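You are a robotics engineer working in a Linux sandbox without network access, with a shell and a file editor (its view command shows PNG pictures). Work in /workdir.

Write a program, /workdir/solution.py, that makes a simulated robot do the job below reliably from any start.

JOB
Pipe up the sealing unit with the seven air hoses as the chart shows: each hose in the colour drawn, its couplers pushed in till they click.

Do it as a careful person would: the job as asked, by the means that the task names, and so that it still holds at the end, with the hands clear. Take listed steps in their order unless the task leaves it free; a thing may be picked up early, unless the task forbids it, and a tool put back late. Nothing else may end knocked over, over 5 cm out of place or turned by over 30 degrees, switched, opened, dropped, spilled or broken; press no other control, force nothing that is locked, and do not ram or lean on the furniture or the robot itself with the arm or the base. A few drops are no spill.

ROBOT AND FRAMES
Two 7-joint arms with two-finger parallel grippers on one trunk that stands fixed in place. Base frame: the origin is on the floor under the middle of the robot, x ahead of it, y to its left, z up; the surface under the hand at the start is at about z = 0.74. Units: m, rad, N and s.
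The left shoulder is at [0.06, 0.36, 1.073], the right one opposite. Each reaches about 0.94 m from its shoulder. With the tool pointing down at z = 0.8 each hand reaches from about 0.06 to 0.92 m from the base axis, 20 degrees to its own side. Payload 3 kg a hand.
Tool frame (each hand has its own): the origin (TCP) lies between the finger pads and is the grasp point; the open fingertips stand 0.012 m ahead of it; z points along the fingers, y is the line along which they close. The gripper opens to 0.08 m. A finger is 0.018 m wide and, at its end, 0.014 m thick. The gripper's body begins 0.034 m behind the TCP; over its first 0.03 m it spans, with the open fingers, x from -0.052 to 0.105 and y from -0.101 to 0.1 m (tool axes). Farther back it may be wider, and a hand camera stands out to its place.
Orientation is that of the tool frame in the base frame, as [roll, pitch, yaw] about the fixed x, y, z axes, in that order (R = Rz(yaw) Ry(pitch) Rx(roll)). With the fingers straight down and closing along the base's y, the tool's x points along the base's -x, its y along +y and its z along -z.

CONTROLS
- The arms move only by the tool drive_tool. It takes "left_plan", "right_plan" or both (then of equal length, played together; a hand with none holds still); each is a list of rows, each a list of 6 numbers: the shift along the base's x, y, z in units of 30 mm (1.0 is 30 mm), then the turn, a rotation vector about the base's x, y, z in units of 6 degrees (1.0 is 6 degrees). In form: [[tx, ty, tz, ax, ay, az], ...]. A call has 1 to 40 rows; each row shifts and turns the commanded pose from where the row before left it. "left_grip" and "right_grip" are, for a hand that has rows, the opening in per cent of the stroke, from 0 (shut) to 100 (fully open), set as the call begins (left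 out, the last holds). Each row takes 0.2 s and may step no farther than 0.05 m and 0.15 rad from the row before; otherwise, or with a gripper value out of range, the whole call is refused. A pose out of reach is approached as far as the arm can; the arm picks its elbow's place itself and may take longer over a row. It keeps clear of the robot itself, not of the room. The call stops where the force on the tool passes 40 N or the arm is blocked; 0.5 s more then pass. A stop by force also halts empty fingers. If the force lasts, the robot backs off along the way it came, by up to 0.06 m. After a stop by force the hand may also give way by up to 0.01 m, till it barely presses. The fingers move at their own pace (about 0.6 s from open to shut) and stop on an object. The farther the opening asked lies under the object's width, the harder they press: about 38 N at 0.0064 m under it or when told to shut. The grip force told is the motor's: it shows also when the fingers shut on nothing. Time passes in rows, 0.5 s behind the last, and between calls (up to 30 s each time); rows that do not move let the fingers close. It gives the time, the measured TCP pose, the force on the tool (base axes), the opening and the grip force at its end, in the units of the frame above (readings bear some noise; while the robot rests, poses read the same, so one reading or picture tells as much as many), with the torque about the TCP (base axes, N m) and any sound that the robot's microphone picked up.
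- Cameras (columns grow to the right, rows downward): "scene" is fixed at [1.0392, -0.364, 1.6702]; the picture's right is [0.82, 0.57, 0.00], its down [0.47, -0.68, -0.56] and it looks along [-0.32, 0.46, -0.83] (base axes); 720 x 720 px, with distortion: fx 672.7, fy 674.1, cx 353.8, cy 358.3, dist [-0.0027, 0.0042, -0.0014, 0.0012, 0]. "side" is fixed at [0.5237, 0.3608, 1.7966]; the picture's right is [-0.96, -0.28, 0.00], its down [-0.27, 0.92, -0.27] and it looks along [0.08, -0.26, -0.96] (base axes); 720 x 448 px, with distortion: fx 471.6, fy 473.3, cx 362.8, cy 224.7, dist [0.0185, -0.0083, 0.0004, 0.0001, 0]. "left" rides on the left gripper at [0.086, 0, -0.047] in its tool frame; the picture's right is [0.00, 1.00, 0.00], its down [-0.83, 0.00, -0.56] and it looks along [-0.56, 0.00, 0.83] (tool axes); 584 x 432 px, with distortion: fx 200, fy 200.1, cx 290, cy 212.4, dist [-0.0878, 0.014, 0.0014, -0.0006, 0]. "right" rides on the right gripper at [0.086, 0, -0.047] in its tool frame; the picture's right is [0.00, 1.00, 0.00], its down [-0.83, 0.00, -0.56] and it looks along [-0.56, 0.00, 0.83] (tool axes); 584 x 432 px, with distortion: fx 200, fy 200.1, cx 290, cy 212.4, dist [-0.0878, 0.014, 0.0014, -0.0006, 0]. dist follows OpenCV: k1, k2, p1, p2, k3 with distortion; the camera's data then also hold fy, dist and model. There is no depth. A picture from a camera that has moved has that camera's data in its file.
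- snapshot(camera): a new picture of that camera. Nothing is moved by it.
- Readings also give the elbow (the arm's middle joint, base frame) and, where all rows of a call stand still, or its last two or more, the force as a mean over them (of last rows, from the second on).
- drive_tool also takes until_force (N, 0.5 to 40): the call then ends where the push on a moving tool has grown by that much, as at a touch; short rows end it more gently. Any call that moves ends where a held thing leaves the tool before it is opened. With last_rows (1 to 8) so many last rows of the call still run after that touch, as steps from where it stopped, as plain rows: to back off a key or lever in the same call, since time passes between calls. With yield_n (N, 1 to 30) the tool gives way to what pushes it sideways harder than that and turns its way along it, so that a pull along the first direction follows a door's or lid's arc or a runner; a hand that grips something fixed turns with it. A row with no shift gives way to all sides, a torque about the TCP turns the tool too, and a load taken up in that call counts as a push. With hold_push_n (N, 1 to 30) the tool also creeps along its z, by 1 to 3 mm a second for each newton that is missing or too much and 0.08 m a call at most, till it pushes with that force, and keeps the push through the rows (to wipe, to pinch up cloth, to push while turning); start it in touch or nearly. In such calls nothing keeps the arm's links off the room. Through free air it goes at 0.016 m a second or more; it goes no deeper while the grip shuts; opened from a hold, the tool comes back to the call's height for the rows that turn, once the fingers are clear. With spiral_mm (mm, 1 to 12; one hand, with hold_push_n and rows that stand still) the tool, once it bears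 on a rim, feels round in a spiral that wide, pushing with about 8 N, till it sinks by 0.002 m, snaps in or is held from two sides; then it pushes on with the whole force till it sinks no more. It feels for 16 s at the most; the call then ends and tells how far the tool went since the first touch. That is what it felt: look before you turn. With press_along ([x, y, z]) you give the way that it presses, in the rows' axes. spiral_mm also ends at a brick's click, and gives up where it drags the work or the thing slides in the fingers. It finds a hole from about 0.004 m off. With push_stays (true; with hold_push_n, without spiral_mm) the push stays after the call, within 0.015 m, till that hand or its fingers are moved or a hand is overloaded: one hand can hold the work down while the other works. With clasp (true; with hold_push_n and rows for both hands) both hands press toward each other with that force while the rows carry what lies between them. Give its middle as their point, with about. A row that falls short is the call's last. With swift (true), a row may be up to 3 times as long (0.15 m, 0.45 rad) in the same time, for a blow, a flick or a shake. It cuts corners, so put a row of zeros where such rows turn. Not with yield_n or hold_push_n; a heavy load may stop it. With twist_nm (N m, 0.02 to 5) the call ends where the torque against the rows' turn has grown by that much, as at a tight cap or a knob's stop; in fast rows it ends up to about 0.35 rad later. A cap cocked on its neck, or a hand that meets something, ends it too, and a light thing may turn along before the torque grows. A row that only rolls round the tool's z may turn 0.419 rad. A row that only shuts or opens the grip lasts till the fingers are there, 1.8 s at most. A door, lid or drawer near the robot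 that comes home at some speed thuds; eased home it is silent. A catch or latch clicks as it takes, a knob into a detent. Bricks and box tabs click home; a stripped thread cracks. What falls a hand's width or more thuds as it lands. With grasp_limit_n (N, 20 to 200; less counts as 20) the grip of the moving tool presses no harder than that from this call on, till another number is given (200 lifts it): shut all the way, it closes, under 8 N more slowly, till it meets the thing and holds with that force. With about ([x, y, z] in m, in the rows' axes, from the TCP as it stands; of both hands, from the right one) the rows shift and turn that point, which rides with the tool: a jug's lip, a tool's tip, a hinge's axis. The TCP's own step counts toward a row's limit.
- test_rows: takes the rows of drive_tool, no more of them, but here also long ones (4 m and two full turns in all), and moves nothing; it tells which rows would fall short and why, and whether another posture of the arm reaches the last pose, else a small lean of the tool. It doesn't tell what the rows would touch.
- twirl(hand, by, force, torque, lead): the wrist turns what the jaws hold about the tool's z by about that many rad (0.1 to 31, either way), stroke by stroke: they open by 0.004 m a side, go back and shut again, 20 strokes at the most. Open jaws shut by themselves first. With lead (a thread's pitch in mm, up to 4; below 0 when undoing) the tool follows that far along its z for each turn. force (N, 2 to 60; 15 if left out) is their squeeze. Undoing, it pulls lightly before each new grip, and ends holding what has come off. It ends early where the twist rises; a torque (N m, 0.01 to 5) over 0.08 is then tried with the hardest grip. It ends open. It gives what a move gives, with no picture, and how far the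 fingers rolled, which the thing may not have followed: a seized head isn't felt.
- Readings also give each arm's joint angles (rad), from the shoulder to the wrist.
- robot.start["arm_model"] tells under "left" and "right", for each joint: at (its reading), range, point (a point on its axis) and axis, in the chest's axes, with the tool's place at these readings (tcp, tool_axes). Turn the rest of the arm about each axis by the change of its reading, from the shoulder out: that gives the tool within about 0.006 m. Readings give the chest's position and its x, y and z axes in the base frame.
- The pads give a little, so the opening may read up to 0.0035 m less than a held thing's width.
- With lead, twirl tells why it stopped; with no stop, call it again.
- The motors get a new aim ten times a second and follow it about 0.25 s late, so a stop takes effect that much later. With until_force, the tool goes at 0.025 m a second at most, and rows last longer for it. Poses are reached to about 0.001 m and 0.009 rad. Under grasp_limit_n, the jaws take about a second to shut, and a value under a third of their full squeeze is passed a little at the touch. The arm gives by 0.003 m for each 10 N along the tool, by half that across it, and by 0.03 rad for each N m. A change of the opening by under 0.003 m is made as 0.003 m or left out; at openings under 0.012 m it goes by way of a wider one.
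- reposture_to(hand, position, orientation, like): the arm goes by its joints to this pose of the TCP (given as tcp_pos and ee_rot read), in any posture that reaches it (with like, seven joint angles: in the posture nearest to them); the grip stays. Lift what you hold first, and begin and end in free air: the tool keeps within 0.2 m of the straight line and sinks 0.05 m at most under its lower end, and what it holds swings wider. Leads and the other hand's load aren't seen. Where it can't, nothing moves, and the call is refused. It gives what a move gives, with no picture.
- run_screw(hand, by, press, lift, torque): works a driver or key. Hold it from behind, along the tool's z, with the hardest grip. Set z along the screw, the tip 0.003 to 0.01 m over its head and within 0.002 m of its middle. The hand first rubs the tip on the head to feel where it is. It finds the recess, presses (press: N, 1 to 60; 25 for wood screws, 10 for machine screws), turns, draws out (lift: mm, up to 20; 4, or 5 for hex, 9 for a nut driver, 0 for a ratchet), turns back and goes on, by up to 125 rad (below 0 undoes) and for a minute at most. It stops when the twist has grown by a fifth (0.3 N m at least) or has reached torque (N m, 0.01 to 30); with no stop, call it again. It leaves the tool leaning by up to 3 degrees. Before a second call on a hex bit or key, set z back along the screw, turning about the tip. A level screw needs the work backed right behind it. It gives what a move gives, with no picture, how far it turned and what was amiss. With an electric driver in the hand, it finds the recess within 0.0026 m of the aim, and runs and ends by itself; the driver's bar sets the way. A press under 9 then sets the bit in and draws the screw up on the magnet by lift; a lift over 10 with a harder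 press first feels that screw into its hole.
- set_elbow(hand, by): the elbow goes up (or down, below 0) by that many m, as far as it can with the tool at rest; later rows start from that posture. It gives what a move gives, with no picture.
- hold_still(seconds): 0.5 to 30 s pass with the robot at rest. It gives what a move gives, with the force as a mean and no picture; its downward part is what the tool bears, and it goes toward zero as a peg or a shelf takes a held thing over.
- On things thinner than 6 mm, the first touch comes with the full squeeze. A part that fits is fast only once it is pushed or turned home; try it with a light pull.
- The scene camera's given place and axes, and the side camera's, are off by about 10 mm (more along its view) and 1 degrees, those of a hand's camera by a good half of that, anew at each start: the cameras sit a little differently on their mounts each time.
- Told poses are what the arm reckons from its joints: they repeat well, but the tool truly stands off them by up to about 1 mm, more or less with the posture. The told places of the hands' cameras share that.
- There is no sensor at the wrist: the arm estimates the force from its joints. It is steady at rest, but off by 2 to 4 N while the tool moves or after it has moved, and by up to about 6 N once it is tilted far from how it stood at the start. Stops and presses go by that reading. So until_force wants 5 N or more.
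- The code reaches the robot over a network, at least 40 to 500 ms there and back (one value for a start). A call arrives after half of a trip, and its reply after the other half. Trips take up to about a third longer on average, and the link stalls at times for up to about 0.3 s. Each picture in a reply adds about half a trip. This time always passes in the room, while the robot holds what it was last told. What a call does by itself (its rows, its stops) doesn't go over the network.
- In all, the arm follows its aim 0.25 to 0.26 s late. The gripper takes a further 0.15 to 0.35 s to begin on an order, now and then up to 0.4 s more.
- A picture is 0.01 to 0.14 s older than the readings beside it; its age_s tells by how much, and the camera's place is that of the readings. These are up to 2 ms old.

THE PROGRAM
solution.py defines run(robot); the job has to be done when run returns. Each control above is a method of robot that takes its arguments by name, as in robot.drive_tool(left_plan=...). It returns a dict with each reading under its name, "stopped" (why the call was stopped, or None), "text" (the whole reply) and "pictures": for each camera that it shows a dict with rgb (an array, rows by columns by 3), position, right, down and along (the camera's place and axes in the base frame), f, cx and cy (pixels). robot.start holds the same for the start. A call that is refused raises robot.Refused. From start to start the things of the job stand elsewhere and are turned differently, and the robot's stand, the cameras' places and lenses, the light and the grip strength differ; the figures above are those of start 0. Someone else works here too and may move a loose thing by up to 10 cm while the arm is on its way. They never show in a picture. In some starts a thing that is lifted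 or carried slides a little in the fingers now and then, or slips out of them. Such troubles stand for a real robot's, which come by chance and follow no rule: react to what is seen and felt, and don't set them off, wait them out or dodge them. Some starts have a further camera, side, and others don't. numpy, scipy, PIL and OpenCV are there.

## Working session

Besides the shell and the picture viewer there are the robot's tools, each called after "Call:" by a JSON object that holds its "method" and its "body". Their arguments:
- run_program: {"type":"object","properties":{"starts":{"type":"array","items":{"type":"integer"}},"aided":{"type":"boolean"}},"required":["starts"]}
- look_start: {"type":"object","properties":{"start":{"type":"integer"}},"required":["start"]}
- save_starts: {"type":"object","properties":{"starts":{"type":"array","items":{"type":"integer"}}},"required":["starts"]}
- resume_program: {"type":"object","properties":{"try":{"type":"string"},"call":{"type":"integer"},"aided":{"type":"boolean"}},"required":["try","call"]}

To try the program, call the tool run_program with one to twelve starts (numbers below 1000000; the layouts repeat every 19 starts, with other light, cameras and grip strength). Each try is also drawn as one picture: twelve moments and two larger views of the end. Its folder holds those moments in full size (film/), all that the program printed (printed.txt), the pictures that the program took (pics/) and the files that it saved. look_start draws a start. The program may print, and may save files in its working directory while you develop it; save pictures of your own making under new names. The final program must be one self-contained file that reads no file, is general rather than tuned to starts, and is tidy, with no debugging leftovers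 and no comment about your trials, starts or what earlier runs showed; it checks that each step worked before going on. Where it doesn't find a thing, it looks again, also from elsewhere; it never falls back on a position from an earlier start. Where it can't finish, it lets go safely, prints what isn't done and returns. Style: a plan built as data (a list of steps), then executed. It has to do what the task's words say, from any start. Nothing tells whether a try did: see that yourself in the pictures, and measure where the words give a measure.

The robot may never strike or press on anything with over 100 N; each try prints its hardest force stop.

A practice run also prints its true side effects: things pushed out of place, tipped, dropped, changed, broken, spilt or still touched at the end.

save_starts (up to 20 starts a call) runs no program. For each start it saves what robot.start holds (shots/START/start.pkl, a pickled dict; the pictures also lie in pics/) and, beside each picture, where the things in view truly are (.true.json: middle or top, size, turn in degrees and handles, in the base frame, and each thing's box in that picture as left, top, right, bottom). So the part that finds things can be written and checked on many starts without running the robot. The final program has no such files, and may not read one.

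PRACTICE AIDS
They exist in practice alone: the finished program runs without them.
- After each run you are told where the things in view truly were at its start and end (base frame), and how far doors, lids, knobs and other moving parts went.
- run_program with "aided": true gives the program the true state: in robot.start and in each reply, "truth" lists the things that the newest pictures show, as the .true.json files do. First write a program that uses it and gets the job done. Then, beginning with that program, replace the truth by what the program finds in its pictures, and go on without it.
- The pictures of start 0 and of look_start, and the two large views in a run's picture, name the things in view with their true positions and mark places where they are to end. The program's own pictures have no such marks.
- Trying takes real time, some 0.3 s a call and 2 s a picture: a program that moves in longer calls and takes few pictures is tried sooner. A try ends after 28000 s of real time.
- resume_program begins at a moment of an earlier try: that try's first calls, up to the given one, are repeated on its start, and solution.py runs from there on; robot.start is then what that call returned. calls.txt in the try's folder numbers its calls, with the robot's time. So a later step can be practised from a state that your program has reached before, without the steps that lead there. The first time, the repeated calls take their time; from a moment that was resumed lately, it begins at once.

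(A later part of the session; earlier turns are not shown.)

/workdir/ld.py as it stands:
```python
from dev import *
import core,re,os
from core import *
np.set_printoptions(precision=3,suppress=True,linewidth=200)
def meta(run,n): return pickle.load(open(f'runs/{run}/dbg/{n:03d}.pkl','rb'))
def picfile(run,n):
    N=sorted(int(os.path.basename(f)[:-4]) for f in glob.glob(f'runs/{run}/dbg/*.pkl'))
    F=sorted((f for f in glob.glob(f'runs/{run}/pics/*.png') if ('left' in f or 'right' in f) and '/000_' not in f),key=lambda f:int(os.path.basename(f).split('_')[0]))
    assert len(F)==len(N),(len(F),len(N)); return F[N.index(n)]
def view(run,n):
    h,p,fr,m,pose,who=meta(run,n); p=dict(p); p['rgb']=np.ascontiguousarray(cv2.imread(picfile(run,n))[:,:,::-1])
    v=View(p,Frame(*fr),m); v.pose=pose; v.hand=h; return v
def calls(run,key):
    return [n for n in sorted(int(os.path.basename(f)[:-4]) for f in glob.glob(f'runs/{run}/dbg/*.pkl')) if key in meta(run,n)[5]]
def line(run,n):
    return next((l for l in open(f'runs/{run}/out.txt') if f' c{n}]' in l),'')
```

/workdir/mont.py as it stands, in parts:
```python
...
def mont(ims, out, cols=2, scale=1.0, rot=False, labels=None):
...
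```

```bash
cd /workdir; cat > lg.sh <<'EOF'
awk -v a=$2 -v b=$3 'match($0,/c[0-9]+\]/){n=substr($0,RSTART+1,RLENGTH-2)+0; if(n>=a&&n<=b)print}' runs/$1/out.txt | sed -E 's/  */ /g; s/\[ /[/g; s/ \]/]/g; s/([0-9]\.[0-9]{3})[0-9]/\1/g; s/^\[[0-9]+s c/[/' | if [ -z "$4" ]; then sed -E 's/err \[[^]]*\] //; s/Ey .* q \[[^]]*\]//'; else sed -E 's/F \[[^]]*\] w \S+ \S+//'; fi | cut -c1-210; echo
EOF
n=$(grep "as 0.317" runs/023_start80/out.txt | head -1 | sed -E 's/.*c([0-9]+)\].*/\1/'); sh lg.sh 023_start80 $((n-7)) $((n+6)) q; sh lg.sh 023_start1000 57 63 q; sh lg.sh 023_start53 255 266; sh lg.sh 023_start60 203 206; ls runs/023_start53/dbg/2[5-9]*; ls runs/023_start63/dbg/ | grep -E "^(3[2-9]|4[0-4])" | grep -v state | tr '\n' ' '
```

```text
[299] . l 4 [-0.016 -0.029 0.049 -0.373 8.594] err [17.9 0.1 -0.4 -0.4 -1.4]  Ey 0.204 as 0.037 q [19 43 11 101 -25 30 48] the left tool went since the first touch: [0.007, 0.000, 0.000] | heard: snap | stopped
[299] yellow hose from 5 to T: clicked into port 5
[300] . l 1 [-0.016 -0.029 0.049 -0.373 8.537] err [-0.3 0. -0.1 0. -0.1]  Ey 0.204 as 0.037 q [19 43 11 101 -25 30 48] 
[301] . l 4 [-0.016 -0.029 0.124 -0.258 8.709] err [0.3 0.1 -0.6 0.1 0.2]  Ey 0.218 as 0.035 q [16 34 14 103 -21 36 45] 
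[302] . l 6 [-0.134 -0.138 0.220 -0.075 -12.032] err [0.3 -0.8 0.4 -0.1 -0.]  Ey 0.199 as 0.057 q [20 30 25 94 -4 66 46] 
[303] MOVE r yellow T 1 cost 0.20 hold 0.12 None [-0.277 -0.206 -103.] -> [-0.277 -0.206]
[304] . l 16 [-0.200 0.500 0.270 -0.075 -0.114] err [-0.4 0.6 0.3 -0.1 -0.1]  Ey 0.324 as 0.012 q [-16 -13 -8 143 -2 50 -23] 
[305] . r 16 [-0.283 -0.235 0.114 -103.06 10.026] err [0.4 -0.7 -0.3 -0.1 0.]  Ey -0.279 as 0.115 q [-51 -19 89 157 23 32 118] 
[306] . r REP [-0.283 -0.235 0.114 -103.06 9.969] err [0.5 -0.3 -0.3 -0.1 -0.]  Ey -0.123 as 0.317 q [-49 -74 93 151 75 73 85] 
[308] . r ELB [-0.283 -0.235 0.114 -103.06 9.969] err [0.6 -0.6 -0.5 -0.1 -0.]  Ey -0.269 as 0.126 q [-51 -20 90 157 26 33 116] right hand out of reach, approached as far as the arm can: row 1
[309] . r 5 [-0.276 -0.204 0.042 -103.174 9.969] err [0.7 0.5 -0.4 -0.2 -0.]  Ey -0.189 as 0.175 q [-77 -32 123 149 49 30 105] 
[310] . r 10 [-0.277 -0.204 0.015 -102.888 10.198] err [-0.6 -0.1 0.5 0.1 0.2]  Ey -0.171 as 0.183 q [-82 -36 130 147 55 27 101] 
[311] . r 1 [-0.277 -0.204 0.015 -102.888 10.198] err [-0.6 -0.1 0.5 0.1 0.2]  Ey -0.171 as 0.183 q [-82 -36 131 147 55 27 101] 
[312] . r 20 [-0.060 -0.250 0.089 -0.271 9.797] err [-0.3 -0.8 -0.5 -0.3 -0.2]  Ey -0.260 as 0.098 q [-124 -29 145 128 36 20 -8] 

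[57] . l 7 [-0.135 0.330 0.219 0.120 -11.802] err [-0.1 0.6 -0.7 0.1 0.2]  Ey 0.428 as -0.006 q [38 3 -24 129 5 58 11] 
[59] . l 9 [-0.134 -0.000 0.219 -0.176 -12.375] err [0.3 -0.1 -0.2 -0.2 -0.4]  Ey 0.289 as -0.013 q [52 30 -11 90 14 69 34] 
[61] . l 13 [-0.200 0.500 0.270 0.120 0.171] err [-0.5 0.1 0.1 0.1 0.2]  Ey 0.541 as 0.084 q [30 -25 -35 149 -18 52 8] 
[62] . l REP [-0.200 0.500 0.270 0.120 0.458] err [-0.3 0.2 0.1 0.1 0.5]  Ey 0.456 as -0.001 q [-6 -21 0 150 0 50 -6] 
[63] . r 6 [-0.135 -0.330 0.220 -0.132 -12.089] err [-0.2 -0.6 0.3 -0.1 -0.1]  Ey -0.272 as 0.001 q [-10 1 2 131 -2 58 -6] 

[255] MOVE l black A2 0 cost 2.15 hold 1.36 None [-0.224 0.096 -90.5] -> [-0.222 0.01]
[256] . r 6 [-0.199 -0.5 0.270 -0.051 -0.229] F [-0.3 -2.4 0.4] w 0.079 0.1  
[257] . l 15 [-0.224 0.065 0.115 -90.309 10.084] F [0. 0.5 2.2] w 0.023 0.1  
[259] . l 5 [-0.222 0.095 0.043 -89.736 10.084] F [-1.4 -1.2 1.3] w 0.023 0.1  
[260] . l 10 [-0.224 0.096 0.015 -89.736 10.084] F [-1.1 -0.9 3.3] w 0.023 0.0  
[261] . l 1 [-0.224 0.096 0.015 -89.736 10.084] F [-0.4 -1.7 3.4] w 0.013 44.2  
[262] . l 16 [-0.173 0.106 0.230 -43.155 10.714] F [-0.5 -1.7 3.1] w 0.013 44.1  heard: pop, pop | stopped in row 11 (left hand): the force on the tool passed its limit at 41 N (the readings are from after the 
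[262] trying again: stopped in row 11 (left hand): the force on the tool passed its limit at 41 N (the readings are from after the stop); the commanded pose is now the measured one
[263] . l 7 [-0.173 0.105 0.036 -43.441 9.683] F [-0.3 -0.9 2.1] w 0.013 43.6  
[264] . l 1 [-0.173 0.106 0.036 -43.326 9.683] F [-0.3 -0.9 2.2] w 0.018 0.2  
[265] . l 4 [-0.174 0.106 0.125 -43.441 9.683] F [-0.7 -2.3 0.2] w 0.018 0.1  
[266] . l 9 [-0.134 0.240 0.220 -0.000 -11.974] F [0.6 -0.8 0.] w 0.079 0.0  

[203] . r 5 [-0.160 -0.461 0.042 25.839 9.969] F [-1. -1.5 0.3] w 0.018 0.2  
[204] . r 10 [-0.159 -0.462 0.013 25.323 10.313] F [-2.5 -0.6 3.8] w 0.018 0.1  
[205] . r 1 [-0.160 -0.462 0.014 25.323 10.313] F [-1.6 -0.2 -1.1] w 0.002 34.9  stopped in row 1 (right hand): the force on the tool passed its limit at 40 N (the readings are from after the stop); the command
[206] . r 10 [-0.201 -0.254 0.184 25.839 9.797] F [-0.8 -1.8 -0.8] w 0.002 34.5  

runs/023_start53/dbg/250.pkl
runs/023_start53/dbg/252.pkl
runs/023_start53/dbg/255.pkl
runs/023_start53/dbg/255_scene.jpg
runs/023_start53/dbg/258.pkl
runs/023_start53/dbg/265.state
runs/023_start53/dbg/267.pkl
runs/023_start53/dbg/269.pkl
runs/023_start53/dbg/272.pkl
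runs/023_start53/dbg/285.state
runs/023_start53/dbg/287.pkl
runs/023_start53/dbg/289.pkl
runs/023_start53/dbg/292.pkl
runs/023_start53/dbg/292_scene.jpg
runs/023_start53/dbg/295.pkl
323.pkl 329.pkl 331.pkl 335.pkl 335_scene.jpg 337.pkl 344.pkl 346.pkl 349.pkl 349_scene.jpg 352.pkl 364.pkl 366.pkl 369.pkl 377.pkl 377_scene.jpg 380.pkl 387.pkl 387_scene.jpg 389.pkl 394.pkl 401.pkl 403.pkl 406.pkl 406_scene.jpg 409.pkl 421.pkl 423.pkl 426.pkl 435.pkl 435_scene.jpg 437.pkl 444.pkl 444_scene.jpg 446.pkl 446_scene.jpg 448.pkl 
```

```bash
cd /workdir; python3 - <<'EOF'
from ld import *
s=pickle.load(open('shots/0/start.pkl','rb'))
for k in ('at','range','axis'): print(k,np.array(s['arm_model']['right'][k]).round(2).tolist())
print([l for l in s['text'].split('\n') if 'allow' in l])
mont(['runs/023_start53/dbg/255_scene.jpg',cv2.rotate(cv2.imread(picfile('023_start53',258)),cv2.ROTATE_180),'runs/023_start53/dbg/292_scene.jpg',cv2.rotate(cv2.imread(picfile('023_start53',269)),cv2.ROTATE_180)],'v/a.jpg',2,1)
im=cv2.imread('v/a.jpg'); cv2.imwrite('v/a.jpg',im[:,:1744])
EOF
```

```text
at [0.18, 0.18, 0.08, 1.96, -0.02, 1.0, 0.26]
range [[-2.86, 2.86], [-1.73, 1.73], [-2.86, 2.86], [0.1, 3.04], [-2.86, 2.86], [-0.58, 3.12], [-3.65, 2.08]]
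axis [[0.0, 0.0, 1.0], [-0.18, 0.98, 0.0], [0.18, 0.03, 0.98], [-0.25, 0.97, 0.01], [0.81, 0.22, -0.54], [-0.26, 0.97, -0.0], [0.0, 0.0, -1.0]]
[]
```

View /workdir/v/a.jpg

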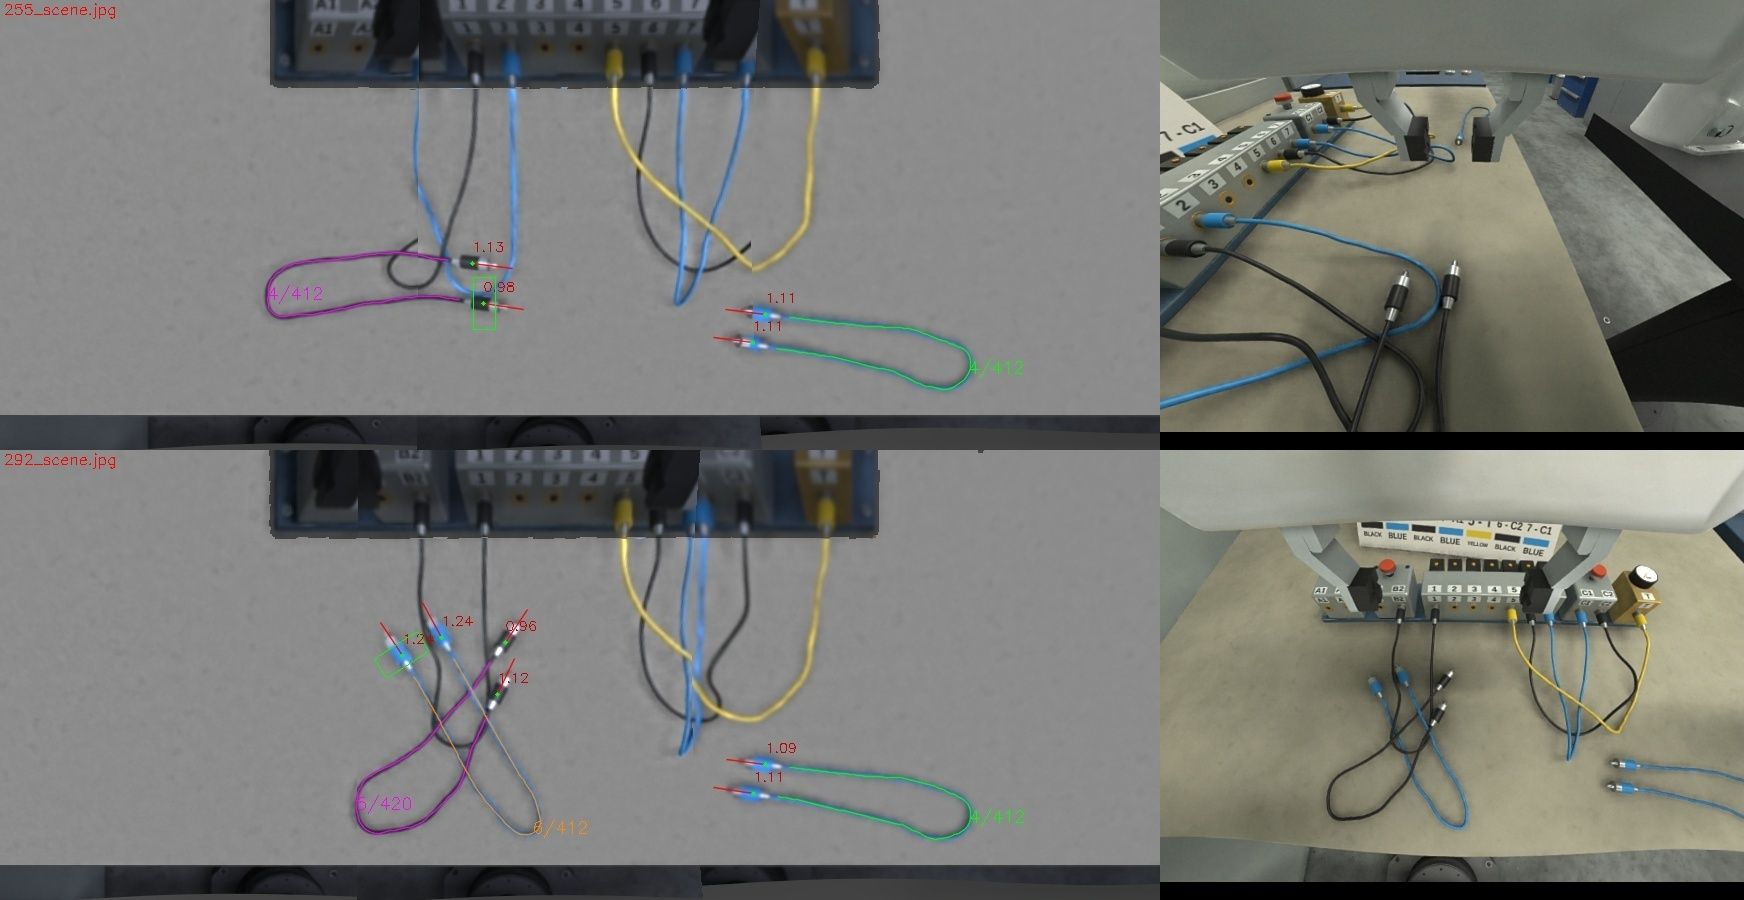

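```bash
cd /workdir && ls && cat build.sh && cat solution.py && wc -l src/*.py
```

```text
FINALSURVEY
__pycache__
build.sh
cal.pkl
cl.py
core.py
det.pkl
dev.py
devrun.py
e1.py
e2.py
e3.py
e4.py
ed.py
exp.py
exp_head.py
ins.py
ld.py
lg.sh
lv.py
mont.py
pics
rep.py
res.py
runs
see_old.txt
shots
sol_dev.py
solution.py
src
start0
t1.py
t10.py
t11.py
t12.py
t13.py
t14.py
t15.py
t16.py
t17.py
t18.py
t19.py
t2.py
t3.py
t4.py
t5.py
t6.py
t7.py
t8.py
t9.py
truth.pkl
v
v018.txt
cd /workdir; cat src/*.py > core.py
import sys; sys.path.insert(0,'/workdir')
import devrun
def run(robot):
    def hook(core,st,P):
        p0=core.Fitter.push_home
        def push(f,hold,port): hold.arm.snapshot(); P('HELD',hold.hose.near.colour,port); return p0(f,hold,port)
        core.Fitter.push_home=push
    devrun.run(robot,hook)
   72 src/00_head.py
  107 src/10_geom.py
  115 src/20_unit.py
  170 src/30_see.py
  154 src/40_scene.py
  154 src/50_arm.py
  241 src/60_choose.py
  376 src/70_job.py
 1389 total
```

```bash
cd /workdir && cat src/00_head.py src/10_geom.py src/50_arm.py
```

```text
"""Pipe up the sealing unit with its seven air hoses.

Places are given in the unit's frame: the origin lies on the table under the mouth of port 4,
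x points into the ports, y along the unit to the left, z up. Angles are in degrees.
"""
import itertools
import re
from dataclasses import dataclass, replace

import cv2
import numpy as np
from scipy import ndimage, optimize
from scipy.spatial.transform import Rotation

# The piping chart.
CHART = (("1", "B2", "black"), ("2", "B1", "blue"), ("3", "A2", "black"), ("4", "A1", "blue"),
         ("5", "T", "yellow"), ("6", "C2", "black"), ("7", "C1", "blue"))

# The unit: the y of its ports, its red buttons, and the x, y and z ranges of its plate and blocks.
PORTS = {"A1": 0.27, "A2": 0.235, "B1": 0.18, "B2": 0.145, "1": 0.09, "2": 0.06, "3": 0.03,
         "4": 0.0, "5": -0.03, "6": -0.06, "7": -0.09, "C1": -0.145, "C2": -0.18, "T": -0.25}
PORT_HEIGHT = 0.042
BUTTONS = np.array([[0.045, 0.2525], [0.045, 0.1625], [0.045, -0.1625]])
BUTTON_HEIGHT = 0.086
UNIT_ENDS = (-0.275, 0.288)
UNIT_BOXES = (((-0.004, 0.12), (-0.297, 0.307), (0.0, 0.009)),
              ((-0.002, 0.11), UNIT_ENDS, (0.0, 0.09)))

# The table: its rough height in the base frame, and the x and y ranges that are worked in.
TABLE_Z = 0.74
TABLE = ((-0.335, 0.15), (-0.6, 0.6))
LEFTMOST = 0.52  # keeps the wrist off the wall at the table's left end

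# The hoses. A coupler's parts: from and to along its axis, radius, and whether it is coloured.
COLOURS = ("black", "blue", "yellow")
HOSE_LENGTH = 0.415
TRACE_STEP = 0.004
SLEEVE_RADIUS = 0.007
COUPLER_PARTS = ((-0.042, -0.018, 0.002, True), (-0.018, -0.009, 0.0036, False),
                 (-0.009, 0.009, SLEEVE_RADIUS, True), (0.009, 0.017, 0.0065, False),
                 (0.017, 0.025, 0.002, False))
SEATED_GAPS = (0.0245, 0.0295)  # from a port to the ferrule of a coupler that is home

# The robot.
SIDES = {"left": 1, "right": -1}
SHOULDER = np.array([0.06, 0.36, 1.073])
ARM_STRETCH, WRIST_BACK, WRIST_OFFSET = 0.708, 0.207, 0.088
STROKE = 0.08
PAD_CORNER = np.array([0.0087, 0.0499, 0.0092])
# Sections through a finger, in the tool's frame: z, half width, and y range beyond the opening.
FINGER_SECTIONS = ((0.013, 0.010, -0.003, 0.015), (-0.006, 0.012, -0.003, 0.017),
                   (-0.036, 0.022, 0.008, 0.062))
# The low parts of a hand that grasps at the table: from and to ahead of the TCP, half width.
HAND_PARTS = {"body": (-0.04, 0.028, 0.104), "camera": (-0.12, 0.0, 0.025),
              "box": (0.0, 0.047, 0.03)}

# Handling.
LEAN = 10.0
GRASP_HEIGHT = 0.0146
PINCH_HEIGHT = 0.0136
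TRAVEL_HEIGHT = 0.125
HANG_LENGTH, HANG_OFFSET = 0.454, 0.045  # a hose held by a coupler: below and behind the TCP
PUSH_FORCE = 26.0
MOST_MOVES = 60

# Looking: poses of the left hand, and x, offset in y and tilt for views of the table.
SEARCH_POSES = ((0.45, 0.4, 0.38, -40, 5), (0.45, 0.18, 0.38, 0, 0), (0.6, 0.25, 0.3, -20, -15))
CALIBRATION_POSES = ((-0.15, 0.24, 0.2, 0, -12), (-0.08, 0.17, 0.16, 0, 0),
                     (-0.05, 0.17, 0.14, 20, 30), (-0.08, 0.2, 0.12, -40, 15))
SURVEY_POSES = ((-0.135, 0.0, -12), (-0.135, 0.06, -12), (-0.135, -0.06, -12),
                (-0.2, 0.0, -8), (-0.09, 0.12, -16), (-0.09, -0.12, -16))


# ---------------------------------------------------------------- geometry and cameras

def wrap(angle):
    return (angle + 180.0) % 360.0 - 180.0


def heading(yaw):
    angle = np.radians(yaw)
    return np.stack([np.cos(angle), np.sin(angle), 0 * angle], -1)


def bearing(vector):
    return float(np.degrees(np.arctan2(vector[1], vector[0])))


def distance(a, b):
    """Distance as seen from above."""
    return np.linalg.norm(np.asarray(a)[..., :2] - np.asarray(b)[..., :2], axis=-1)


def port_mouth(port):
    return np.array([0.0, PORTS[port], PORT_HEIGHT])


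def grid(xs, ys, zs):
    """Points of an axis-parallel plane; one of the three arguments is a single number."""
    return np.stack(np.meshgrid(xs, ys, zs, indexing="ij"), -1).squeeze()


def peak(values):
    """Row and column of the highest value, to a fraction of a cell."""
    inner = values[1:-1, 1:-1]
    i, j = np.add(np.unravel_index(inner.argmax(), inner.shape), 1)
    return [k + np.clip((b - a) / max(4 * m - 2 * a - 2 * b, 1e-9), -1, 1)
            for k, (a, m, b) in ((i, values[i - 1:i + 2, j]), (j, values[i, j - 1:j + 2]))]


class Frame:
    """The unit's frame as it stands in the base frame."""

    def __init__(self, x=0.0, y=0.0, z=0.0, yaw=0.0):
        self.origin, self.yaw = np.array([x, y, z]), yaw
        self.axes = Rotation.from_euler("z", yaw, degrees=True).as_matrix()

    def from_base(self, point):
        return (np.asarray(point) - self.origin) @ self.axes

    def to_base(self, point):
        return np.asarray(point) @ self.axes.T + self.origin


class View:
    """A picture with its camera's pose in a frame, corrected for the mounting error."""

    def __init__(self, picture, frame=Frame(), mount=np.zeros(6)):
        self.picture, self.frame = picture, frame
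        u, _, v = np.linalg.svd(np.array([picture[k] for k in ("right", "down", "along")]).T)
        self.origin = frame.from_base(picture["position"] + u @ v @ mount[:3])
        self.axes = frame.axes.T @ u @ v @ Rotation.from_rotvec(mount[3:]).as_matrix()
        self.focal = np.array([picture["f"], picture.get("fy", picture["f"])])
        self.centre = np.array([picture["cx"], picture["cy"]])
        self.dist = np.array(picture.get("dist", np.zeros(5)), float)

    @property
    def rgb(self):
        return np.asarray(self.picture["rgb"], np.float32)

    def balanced(self):
        """The picture, scaled in each channel so that the table in front of the unit reads 1."""
        table = self.sample(self.rgb, grid(np.arange(-0.3, -0.02, 0.004),
                                           np.arange(-0.5, 0.5, 0.004), 0.0), np.nan)
        return self.rgb / np.nanmedian(table.reshape(-1, 3), 0)

    def from_tool(self, points):
        """Where points that ride on the camera's hand were when the picture was taken."""
        return self.frame.from_base(self.picture["tcp"] + points @ self.picture["tool"].T)

    def faces(self, points):
        return (np.asarray(points) - self.origin) @ self.axes[:, 2] > 0.01

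    def project(self, points):
        local = (np.asarray(points) - self.origin) @ self.axes
        depth = np.maximum(local[..., 2], 1e-3)
        x, y = np.clip(local[..., 0] / depth, -4, 4), np.clip(local[..., 1] / depth, -4, 4)
        k1, k2, p1, p2, k3 = self.dist
        r2 = x * x + y * y
        radial = 1 + r2 * (k1 + r2 * (k2 + r2 * k3))
        bent = np.stack([x * radial + 2 * p1 * x * y + p2 * (r2 + 2 * x * x),
                         y * radial + p1 * (r2 + 2 * y * y) + 2 * p2 * x * y], -1)
        return bent * self.focal + self.centre

    def rays(self, pixels):
        bent = (np.asarray(pixels, float).reshape(-1, 1, 2) - self.centre) / self.focal
        flat = cv2.undistortPointsIter(bent, np.eye(3), self.dist, None, None, (3, 40, 1e-9))
        return np.c_[flat.reshape(-1, 2), np.ones(len(flat))] @ self.axes.T

    def on_level(self, pixels, z):
        rays = self.rays(pixels)
        return self.origin + rays * ((z - self.origin[2]) / np.minimum(rays[:, 2:], -1e-6))

    def sample(self, image, points, outside=0.0):
        """Values of an image that matches this picture, at a two-dimensional array of points."""
        pixels = self.project(points).astype(np.float32)
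        return cv2.remap(image, pixels[..., 0], pixels[..., 1], cv2.INTER_LINEAR,
                         borderValue=(outside,) * 3)



# ---------------------------------------------------------------- moving an arm

def tool_turn(yaw, tilt):
    """Fingers down, camera at the back when facing along yaw, leaning back by tilt."""
    return Rotation.from_euler("ZY", [yaw, 180 - tilt], degrees=True)


def before_port(port, gap, lift=0.0):
    """The pose in which a held coupler lines up with a port, the TCP that far from its mouth."""
    return np.array([-gap, PORTS[port], PORT_HEIGHT + GRASP_HEIGHT - SLEEVE_RADIUS + lift, 0, LEAN])


class Arm:
    """One arm. Its poses are (x, y, z, yaw, tilt); the yaw counts on past a half turn."""

    def __init__(self, robot, hand, sounds):
        self.robot, self.hand, self.side, self.sounds = robot, hand, SIDES[hand], sounds
        self.reading, self.pose, self.mount = robot.start, np.zeros(5), np.zeros(6)
        self.wrist_range = np.degrees(robot.start["arm_model"][hand]["range"][-1]) + [4, -4]
        self.refer_to(Frame(z=TABLE_Z))

    def read(self, name):
        return np.array(self.reading[f"{self.hand}_{name}"])

    def refer_to(self, frame):
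        self.frame = frame
        self.shoulder = frame.from_base(SHOULDER * [1, self.side, 1])
        self.pose = self.measured()

    def measured(self):
        axes = self.frame.axes.T @ Rotation.from_euler("xyz", self.read("ee_rot")).as_matrix()
        yaw = self.pose[3] + wrap(bearing(-axes[:, 0]) - self.pose[3])
        tilt = -np.degrees(np.arcsin(axes[2, 0]))
        return np.r_[self.frame.from_base(self.read("tcp_pos")), yaw, tilt]

    def wrist_yaw(self, place, yaw):
        """The count of this yaw that lies nearest to the middle of the wrist's range."""
        middle = bearing(place[:2] - self.shoulder[:2]) + self.wrist_range.mean()
        return middle + wrap(yaw - middle)

    def reaches(self, *poses):
        x, y, z, yaw, tilt = np.array(poses, float).T
        lean = np.radians(tilt)[:, None]
        along = heading(yaw) * np.sin(lean) - [0, 0, 1] * np.cos(lean)
        wrist = np.c_[x, y, z] - WRIST_BACK * along - self.shoulder
        axial = (wrist * along).sum(1)
        stretch = np.hypot(axial, np.sqrt((wrist ** 2).sum(1) - axial ** 2) - WRIST_OFFSET)
        roll = yaw - np.degrees(np.arctan2(wrist[:, 1], wrist[:, 0]))
        return bool(np.all((stretch < ARM_STRETCH) & (stretch > 0.21)
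                           & (self.side * y > -0.25) & (y < LEFTMOST)
                           & (roll > self.wrist_range[0]) & (roll < self.wrist_range[1])))

    def serves(self, port):
        return self.reaches(before_port(port, 0.008))

    def listen(self, reply):
        for line in reply["text"].splitlines():
            if line.startswith("heard"):
                self.sounds.update(re.findall(r"[a-z]+", line))
        return reply

    def call(self, control, **arguments):
        """Use one of the robot's controls; tell why the call stopped, if it did."""
        try:
            self.reading = self.listen(control(**arguments))
        except self.robot.Refused as refusal:
            return f"refused: {refusal}"
        return self.reading["stopped"]

    def send(self, rows, opening, options):
        options = {**options, f"{self.hand}_plan": np.array(rows).tolist()}
        if opening is not None:
            options[f"{self.hand}_grip"] = 100 * min(opening / STROKE, 1.0)
        return self.call(self.robot.drive_tool, **options)

    def raise_elbow(self):
        """Bring an elbow that has swung to one side back up, with the tool at rest."""
        aside = heading(bearing(self.pose[:3] - self.shoulder) + 90)
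        if abs((self.frame.from_base(self.read("elbow")) - self.shoulder) @ aside) > 0.09:
            self.call(self.robot.set_elbow, hand=self.hand, by=0.3)

    def untwist(self):
        """In free air, undo the twist that the upper arm gathers from move to move."""
        first, _, twist, elbow, _, wrist, last = self.read("joint angles")
        if abs(twist) > 0.5:
            self.call(self.robot.reposture_to, hand=self.hand,
                      position=self.read("tcp_pos").tolist(),
                      orientation=self.read("ee_rot").tolist(),
                      like=[first + twist, 0.0, 0.0, elbow, 0.0, wrist, last])

    def stay(self, rows, opening=None, **options):
        self.send(np.zeros((rows, 6)), opening, options)
        self.pose = self.measured()

    def drive(self, poses, opening=None, **options):
        """Go through the poses, one a row; tell why the call stopped, if it did.

        The rows count from the measured pose, which makes up for the arm's sag.
        """
        last, rows = (self.read("tcp_pos"), Rotation.from_euler("xyz", self.read("ee_rot"))), []
        for pose in poses:
            aim = self.frame.to_base(pose[:3]), tool_turn(pose[3] + self.frame.yaw, pose[4])
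            rows.append([*(aim[0] - last[0]) / 0.03,
                         *(aim[1] * last[1].inv()).as_rotvec(degrees=True) / 6])
            last = aim
        stopped = self.send(rows, opening, options)
        self.pose = np.array(poses[-1], float)
        gaps = np.array(poses) - self.measured()
        gaps = np.linalg.norm(gaps[:, :3], axis=1) + 0.002 * np.abs(wrap(gaps[:, 3:])).sum(1)
        if not stopped and gaps[-1] > 0.02:
            stopped = f"the {self.hand} arm fell short"
        if stopped:
            self.pose = poses[gaps.argmin()]
            self.pose = self.measured()
        return stopped

    def move(self, *waypoints, step=0.04, ease=3, opening=None, **options):
        """Go along straight lines through the waypoints, with eased ends and corners."""
        path = np.array([self.pose, *waypoints], float)
        legs = np.diff(path, axis=0)
        marks = np.r_[0, np.cumsum(np.maximum(np.linalg.norm(legs[:, :3], axis=1) / step,
                                              np.linalg.norm(legs[:, 3:], axis=1) / 7.5))]
        calls = int(marks[-1] // (38 - ease)) + 1
        for first, last in itertools.pairwise(np.linspace(0, marks[-1], calls + 1)):
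            ticks = np.pad(np.linspace(first, last, int(last - first) + 2), ease - 1, "edge")
            poses = np.array([np.convolve(np.interp(ticks, marks, values), np.ones(ease) / ease,
                                          "valid") for values in path.T]).T
            if self.pose[2] > 0.08:
                self.raise_elbow()
            stopped = self.drive(poses[1:], opening, **options)
            if stopped:
                return stopped
        return None

    def shift(self, x=0.0, y=0.0, z=0.0, **options):
        return self.move(self.pose + [x, y, z, 0, 0], **options)

    def settle(self):
        if np.linalg.norm((self.pose - self.measured())[:3]) > 0.0007:
            self.drive([self.pose])

    def set_opening(self, opening):
        self.stay(1, opening)
        return float(self.read("gripper_width"))

    def snapshot(self):
        return {**self.listen(self.robot.snapshot(camera=self.hand))["pictures"][self.hand],
                "tcp": self.read("tcp_pos"), "opening": self.read("gripper_width"),
                "tool": Rotation.from_euler("xyz", self.read("ee_rot")).as_matrix()}

    def look(self):
        return View(self.snapshot(), self.frame, self.mount)
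```

```bash
cd /workdir && cat src/60_choose.py
```

```text
# ---------------------------------------------------------------- planning moves

@dataclass(eq=False)
class Hold:
    """A way to take a hose: by its near coupler, or pinched at a point of its path."""
    cost: float
    arm: Arm
    hose: Hose
    pose: np.ndarray
    opening: float
    point: int | None = None


@dataclass(eq=False)
class Leg:
    """A part of the way, with the length of a row and the number of rows that ease it."""
    waypoints: list
    step: float = 0.04
    ease: int = 3


@dataclass(eq=False)
class Move:
    """Take a hose, carry it along the legs, and plug it into the port or, with none, let go."""
    cost: float
    choices: "Choices"
    hold: Hold
    legs: list
    landing: np.ndarray
    port: str | None = None

    def dearer(self, extra):
        return replace(self, cost=self.cost + extra)


def cheapest(options):
    return min(filter(None, options), key=lambda option: option.cost, default=None)


def pose_at(place, z, yaw):
    return np.array([place[0], place[1], z, yaw, LEAN])


def turned(points, yaw):
    return np.asarray(points)[..., :2] @ heading(np.array([yaw, yaw + 90]))


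def rectangle(place, yaw, back, front, half_width, spacing):
    """Rows of points, from back to front, that fill a rectangle turned to this yaw."""
    ahead = np.linspace(back, front, round((front - back) / spacing) + 1)
    aside = np.linspace(-half_width, half_width, round(2 * half_width / spacing) + 1)
    return place[:3] + turned(grid(ahead, aside, 0.0), yaw)


def hand_fits(place, yaw, plugged):
    """Whether a hand can reach the table here without meeting the unit or a plugged coupler."""
    for name, part in HAND_PARTS.items():
        x, y, _ = rectangle(place, yaw, *part, 0.008).T
        if np.any((x > -0.004) & (y > UNIT_ENDS[0] - 0.006) & (y < UNIT_ENDS[1] + 0.006)):
            return False
        if name != "box" and any(np.any((x > -0.03) & (abs(y - PORTS[port]) < 0.009))
                                 for port in plugged):
            return False
    x, y, _ = rectangle(place, yaw, -0.012, 0.012, 0.028, 0.008).T
    (front, _), (right, left), _ = UNIT_BOXES[0]
    return not np.any((x > front - 0.004) & (y > right) & (y < left))


def on_table(points, margin):
    """Whether all the points lie on the table in front of the unit."""
    x, y = np.atleast_2d(points)[:, :2].T
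    return np.all((x > TABLE[0][0] + margin) & (x < -margin) & (abs(y) < TABLE[1][1] - 0.1))


def under_loop(place, ports):
    """How surely the hose between these ports will hang over a place."""
    low, high = sorted(PORTS[port] for port in ports)
    return float(ramp(max(low - place[1], place[1] - high, -0.25 - place[0]), 0.05, 0.0))


class Choices:
    """The ways to handle one hose of a scene, each with a cost that stands for its risk."""

    def __init__(self, fitter, scene, hose, anchor=None):
        self.arms, self.plugged, self.shunned = fitter.arms, fitter.plugged, list(fitter.shunned)
        self.scene, self.hose, self.anchor = scene, hose, anchor
        self.obstacles = scene.obstacles(hose)
        self.surroundings = cv2.blur(np.minimum(self.obstacles, 1), (45, 45))
        others = self.obstacles.copy()
        if hose.far:
            scene.paint(others, hose.far, 0, 19)
        self.crowding = 20 * cv2.blur(cv2.blur(others, (65, 65)), (65, 65))

    def burden(self):
        """The cost of drawing the hose out from under others."""
        path = self.hose.path
        over = Scene.read(self.scene.clutter - self.scene.layers[self.hose.near.colour], path)
        beside = Scene.read(cv2.dilate(np.minimum(self.obstacles, 1), np.ones((13, 13))), path)
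        weights = np.where(np.arange(len(path)) * TRACE_STEP < 0.06, 2.5, 1.0)
        return min(float(weights @ (0.25 * ramp(over, 0.3, 0.7) + 0.015 * beside)), 2.0)

    def hold_at(self, arm, place, yaw, opening, cost, point=None):
        pose = pose_at(place, PINCH_HEIGHT if point else GRASP_HEIGHT, arm.wrist_yaw(place, yaw))
        if not arm.reaches(pose) or not hand_fits(pose, yaw, self.plugged):
            return None

        def met(back, front, half_width):
            return Scene.read(self.obstacles, rectangle(pose, yaw, back, front, half_width, 0.0015))

        under_fingers = met(-0.01, 0.013, opening / 2 + 0.016).mean()
        under_camera = met(-0.11, -0.08, 0.018).mean()
        through_jaws = min(met(*span, opening / 2 + 0.006).clip(0, 1).max(1).mean()
                           for span in ((-0.036, -0.022), (0.022, 0.036)))
        cost += (25 * under_fingers + 0.3 * under_camera + 3 * through_jaws
                 + 2 * Scene.read(self.surroundings, pose)[0]
                 + 1.5 * sum(distance(pose, place) < 0.018 for place in self.shunned))
        return Hold(cost + abs(pose[3]) / 900, arm, self.hose, pose, opening, point)

    def grasp(self, arm):
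        """The best hold on the coupler's sleeve; closing fingers take up some skew."""
        coupler = self.hose.near
        return cheapest(self.hold_at(arm, coupler.place, coupler.yaw + skew,
                                     0.022 + 0.00022 * abs(skew), (skew / 26) ** 2)
                        for skew in range(-24, 25, 8) if coupler.score)

    def pinch(self, arm):
        """The best hold on the hose: near the coupler if it is plugged in, else at its middle."""
        path, holds = self.hose.path, []
        favoured = 0.04 if self.anchor else HOSE_LENGTH / 2
        own = cv2.dilate(self.scene.layers[self.hose.near.colour], np.ones((3, 3)))
        for point in range(5, min(len(path) - 3, round(0.58 * HOSE_LENGTH / TRACE_STEP))):
            if Scene.read(own, path[point - 2:point + 3]).min() < 0.35:
                continue
            nearby = path[point - 3:point + 4] - path[point]
            for flip, skew in itertools.product((0, 180), (0, 20, -20)):
                yaw = bearing(nearby[-1] - nearby[0]) + flip + skew
                opening = max(0.011 + 2 * np.abs(nearby @ heading(yaw + 90)).max(), 0.014)
                cost = 6 * abs(point * TRACE_STEP - favoured) + (skew / 40) ** 2
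                holds.append(self.hold_at(arm, path[point], yaw, opening, cost, point))
        return cheapest(holds)

    def takers(self, place, yaw, ports):
        """The arms that could take a coupler that lies about so to one of the ports."""
        return [arm for arm in self.arms if any(arm.serves(port) for port in ports)
                and arm.reaches(pose_at(place + [0.02, -0.03 * arm.side, 0], GRASP_HEIGHT,
                                        arm.wrist_yaw(place, yaw)))]

    def allows(self, hold, *poses):
        """Whether the arm and, if it is plugged in, the hose are long enough for the poses."""
        if self.anchor:
            root = port_mouth(self.anchor) + [-0.036, 0, 0.01]
            spans = np.linalg.norm(np.array(poses)[:, :3] - root, axis=1)
            if spans.max() > HOSE_LENGTH - 0.03 - (hold.point or 0) * TRACE_STEP:
                return False
        return hold.arm.reaches(*poses)

    def hanging(self, hold, foot, over, length):
        """Legs that lift the hose above foot and bring it to touch the table below a pose.

        It leaves and meets the table slowly, and is eased for one period, so as not to swing.
        """
        lifted = pose_at(np.clip(foot, [-0.24, -1, 0], [-0.08, 1, 0]), over[2], over[3])
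        lifted = next(pose for pose in np.linspace(lifted, over, 21) if self.allows(hold, pose))
        nearly, clear = (pose_at(lifted, max(length + z, 0.1), over[3]) for z in (-0.06, 0.015))
        return [Leg([hold.pose + [0, 0, 0.06, 0, 0], nearly]), Leg([clear], 0.004, 1),
                Leg([lifted, over, pose_at(over, length + 0.022, over[3])], 0.04,
                    round(10 * np.sqrt(length))),
                Leg([pose_at(over, length - 0.018, over[3])], 0.003, 1)]

    def first_end(self, hold, port, mate):
        """The move to a port that lays the hose in two stretches, with its far end in the open."""
        root, ahead = np.array([-0.03, PORTS[port], 0.0]), np.array([HANG_OFFSET, 0, 0])
        options = []
        for side, x, aside in itertools.product((1, -1), (-0.16, -0.19, -0.22, -0.25),
                                                np.arange(0.19, 0.39, 0.03)):
            tip = np.array([x, PORTS[port] + side * aside, 0.0])
            span = distance(tip, root) / HOSE_LENGTH
            if span > 0.98 or not on_table(tip, 0.04):
                continue
            outward = bearing(tip - root) + side * np.degrees(np.arccos(span))
            knee = root + HOSE_LENGTH / 2 * heading(outward)
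            back = (knee - tip) / distance(knee, tip)
            way = [pose_at(place + ahead, HANG_LENGTH + z, 0) for place, z in (
                (tip, 0.055), (tip + 0.02 * back, -0.018), (tip + 0.12 * back, -0.064),
                (knee, -0.154))]
            if hold.arm.reaches(*way):
                landing = tip + 0.025 * back
                takers = self.takers(landing, bearing(-back), [mate])
                cost = (Scene.read(self.crowding, landing)[0] + 4 * abs(x + 0.2)
                        + 1.0 * (side * (PORTS[mate] - PORTS[port]) < 0)
                        + 0.3 * (side != self.hose.bend) + 2.0 * (not takers))
                options.append((cost, way, landing))
        if not options:
            return None
        cost, way, landing = min(options, key=lambda option: option[0])
        foot = (self.hose.far or self.hose.near).place + ahead
        legs = [*self.hanging(hold, foot, way[0], HANG_LENGTH),
                Leg([*way[1:], before_port(port, 0.06, 0.04)], 0.03, 4)]
        return Move(hold.cost + cost, self, hold, legs, landing, port)

    def second_end(self, hold, port):
        """The move to a port in an arc over the other hoses."""
        middle = np.clip((hold.pose[1] + PORTS[port]) / 2, *PORTS[self.anchor] + np.r_[-0.28, 0.28])
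        way = [hold.pose + [0, 0, 0.07, 0, 0], pose_at([-0.19, middle], 0.17, 0.3 * hold.pose[3]),
               before_port(port, 0.1, 0.07), before_port(port, 0.06, 0.04)]
        cost = hold.cost + 0.3 * abs(hold.arm.pose[1] - hold.pose[1])
        return Move(cost, self, hold, [Leg(way, 0.03)], hold.pose[:3], port)

    def shift(self, hold, ports):
        """The move that lays the coupler in the open, where an arm can take it to a port."""
        coupler, options = self.hose.near, []
        length = 0.036 + hold.point * TRACE_STEP if hold.point else 0.0
        shape = np.r_[[hold.pose[:3]], self.hose.path[:(hold.point or 0) + 12:4]] - coupler.place
        for turn, x, y in itertools.product(range(-150, 181, 30), np.arange(-0.26, -0.13, 0.03),
                                            np.arange(-0.45, 0.46, 0.03)):
            place = np.array([x, y, 0.0])
            points, far = place + turned(shape, turn), distance(place, coupler.place)
            if on_table(points, 0.05) and far > 0.04:
                cost = (1.2 * Scene.read(self.crowding, place)[0] + 4 * abs(x + 0.19)
                        + 0.3 * Scene.read(self.crowding, points).mean() + abs(turn) / 400
                        + far * (1.2 if hold.point or self.anchor else 4.0))
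                options.append((cost, place, points[0], turn))
        for cost, place, end, turn in sorted(options, key=lambda option: option[0]):
            yaw = hold.pose[3] + turn
            over = pose_at(place, max(length + 0.055, TRAVEL_HEIGHT), yaw)
            way = [pose_at(place + share * (end - place), 0.03 + rest * max(length - 0.048, 0), yaw)
                   for share, rest in ((0.1, 1.0), (0.4, 0.85), (0.75, 0.45), (1.0, 0.0))]
            if (self.allows(hold, over, *way) and self.takers(place, coupler.yaw + turn, ports)
                    and hand_fits(end, yaw, self.plugged)
                    and hand_fits(place + [0.02, 0, 0], coupler.yaw + turn, self.plugged)):
                legs = (self.hanging(hold, coupler.place, over, length) if hold.point
                        else [Leg([pose_at(hold.pose, 0.085, hold.pose[3]), over])])
                return Move(hold.cost + cost - 0.5 * hold.arm.side * hold.pose[1], self, hold,
                            [*legs, Leg(way, 0.025)], place)
        return None

    def best_shift(self, ports):
        holds = [hold for arm in self.arms for hold in (self.grasp(arm), self.pinch(arm)) if hold]
        return cheapest(self.shift(hold, ports) for hold in holds)
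```

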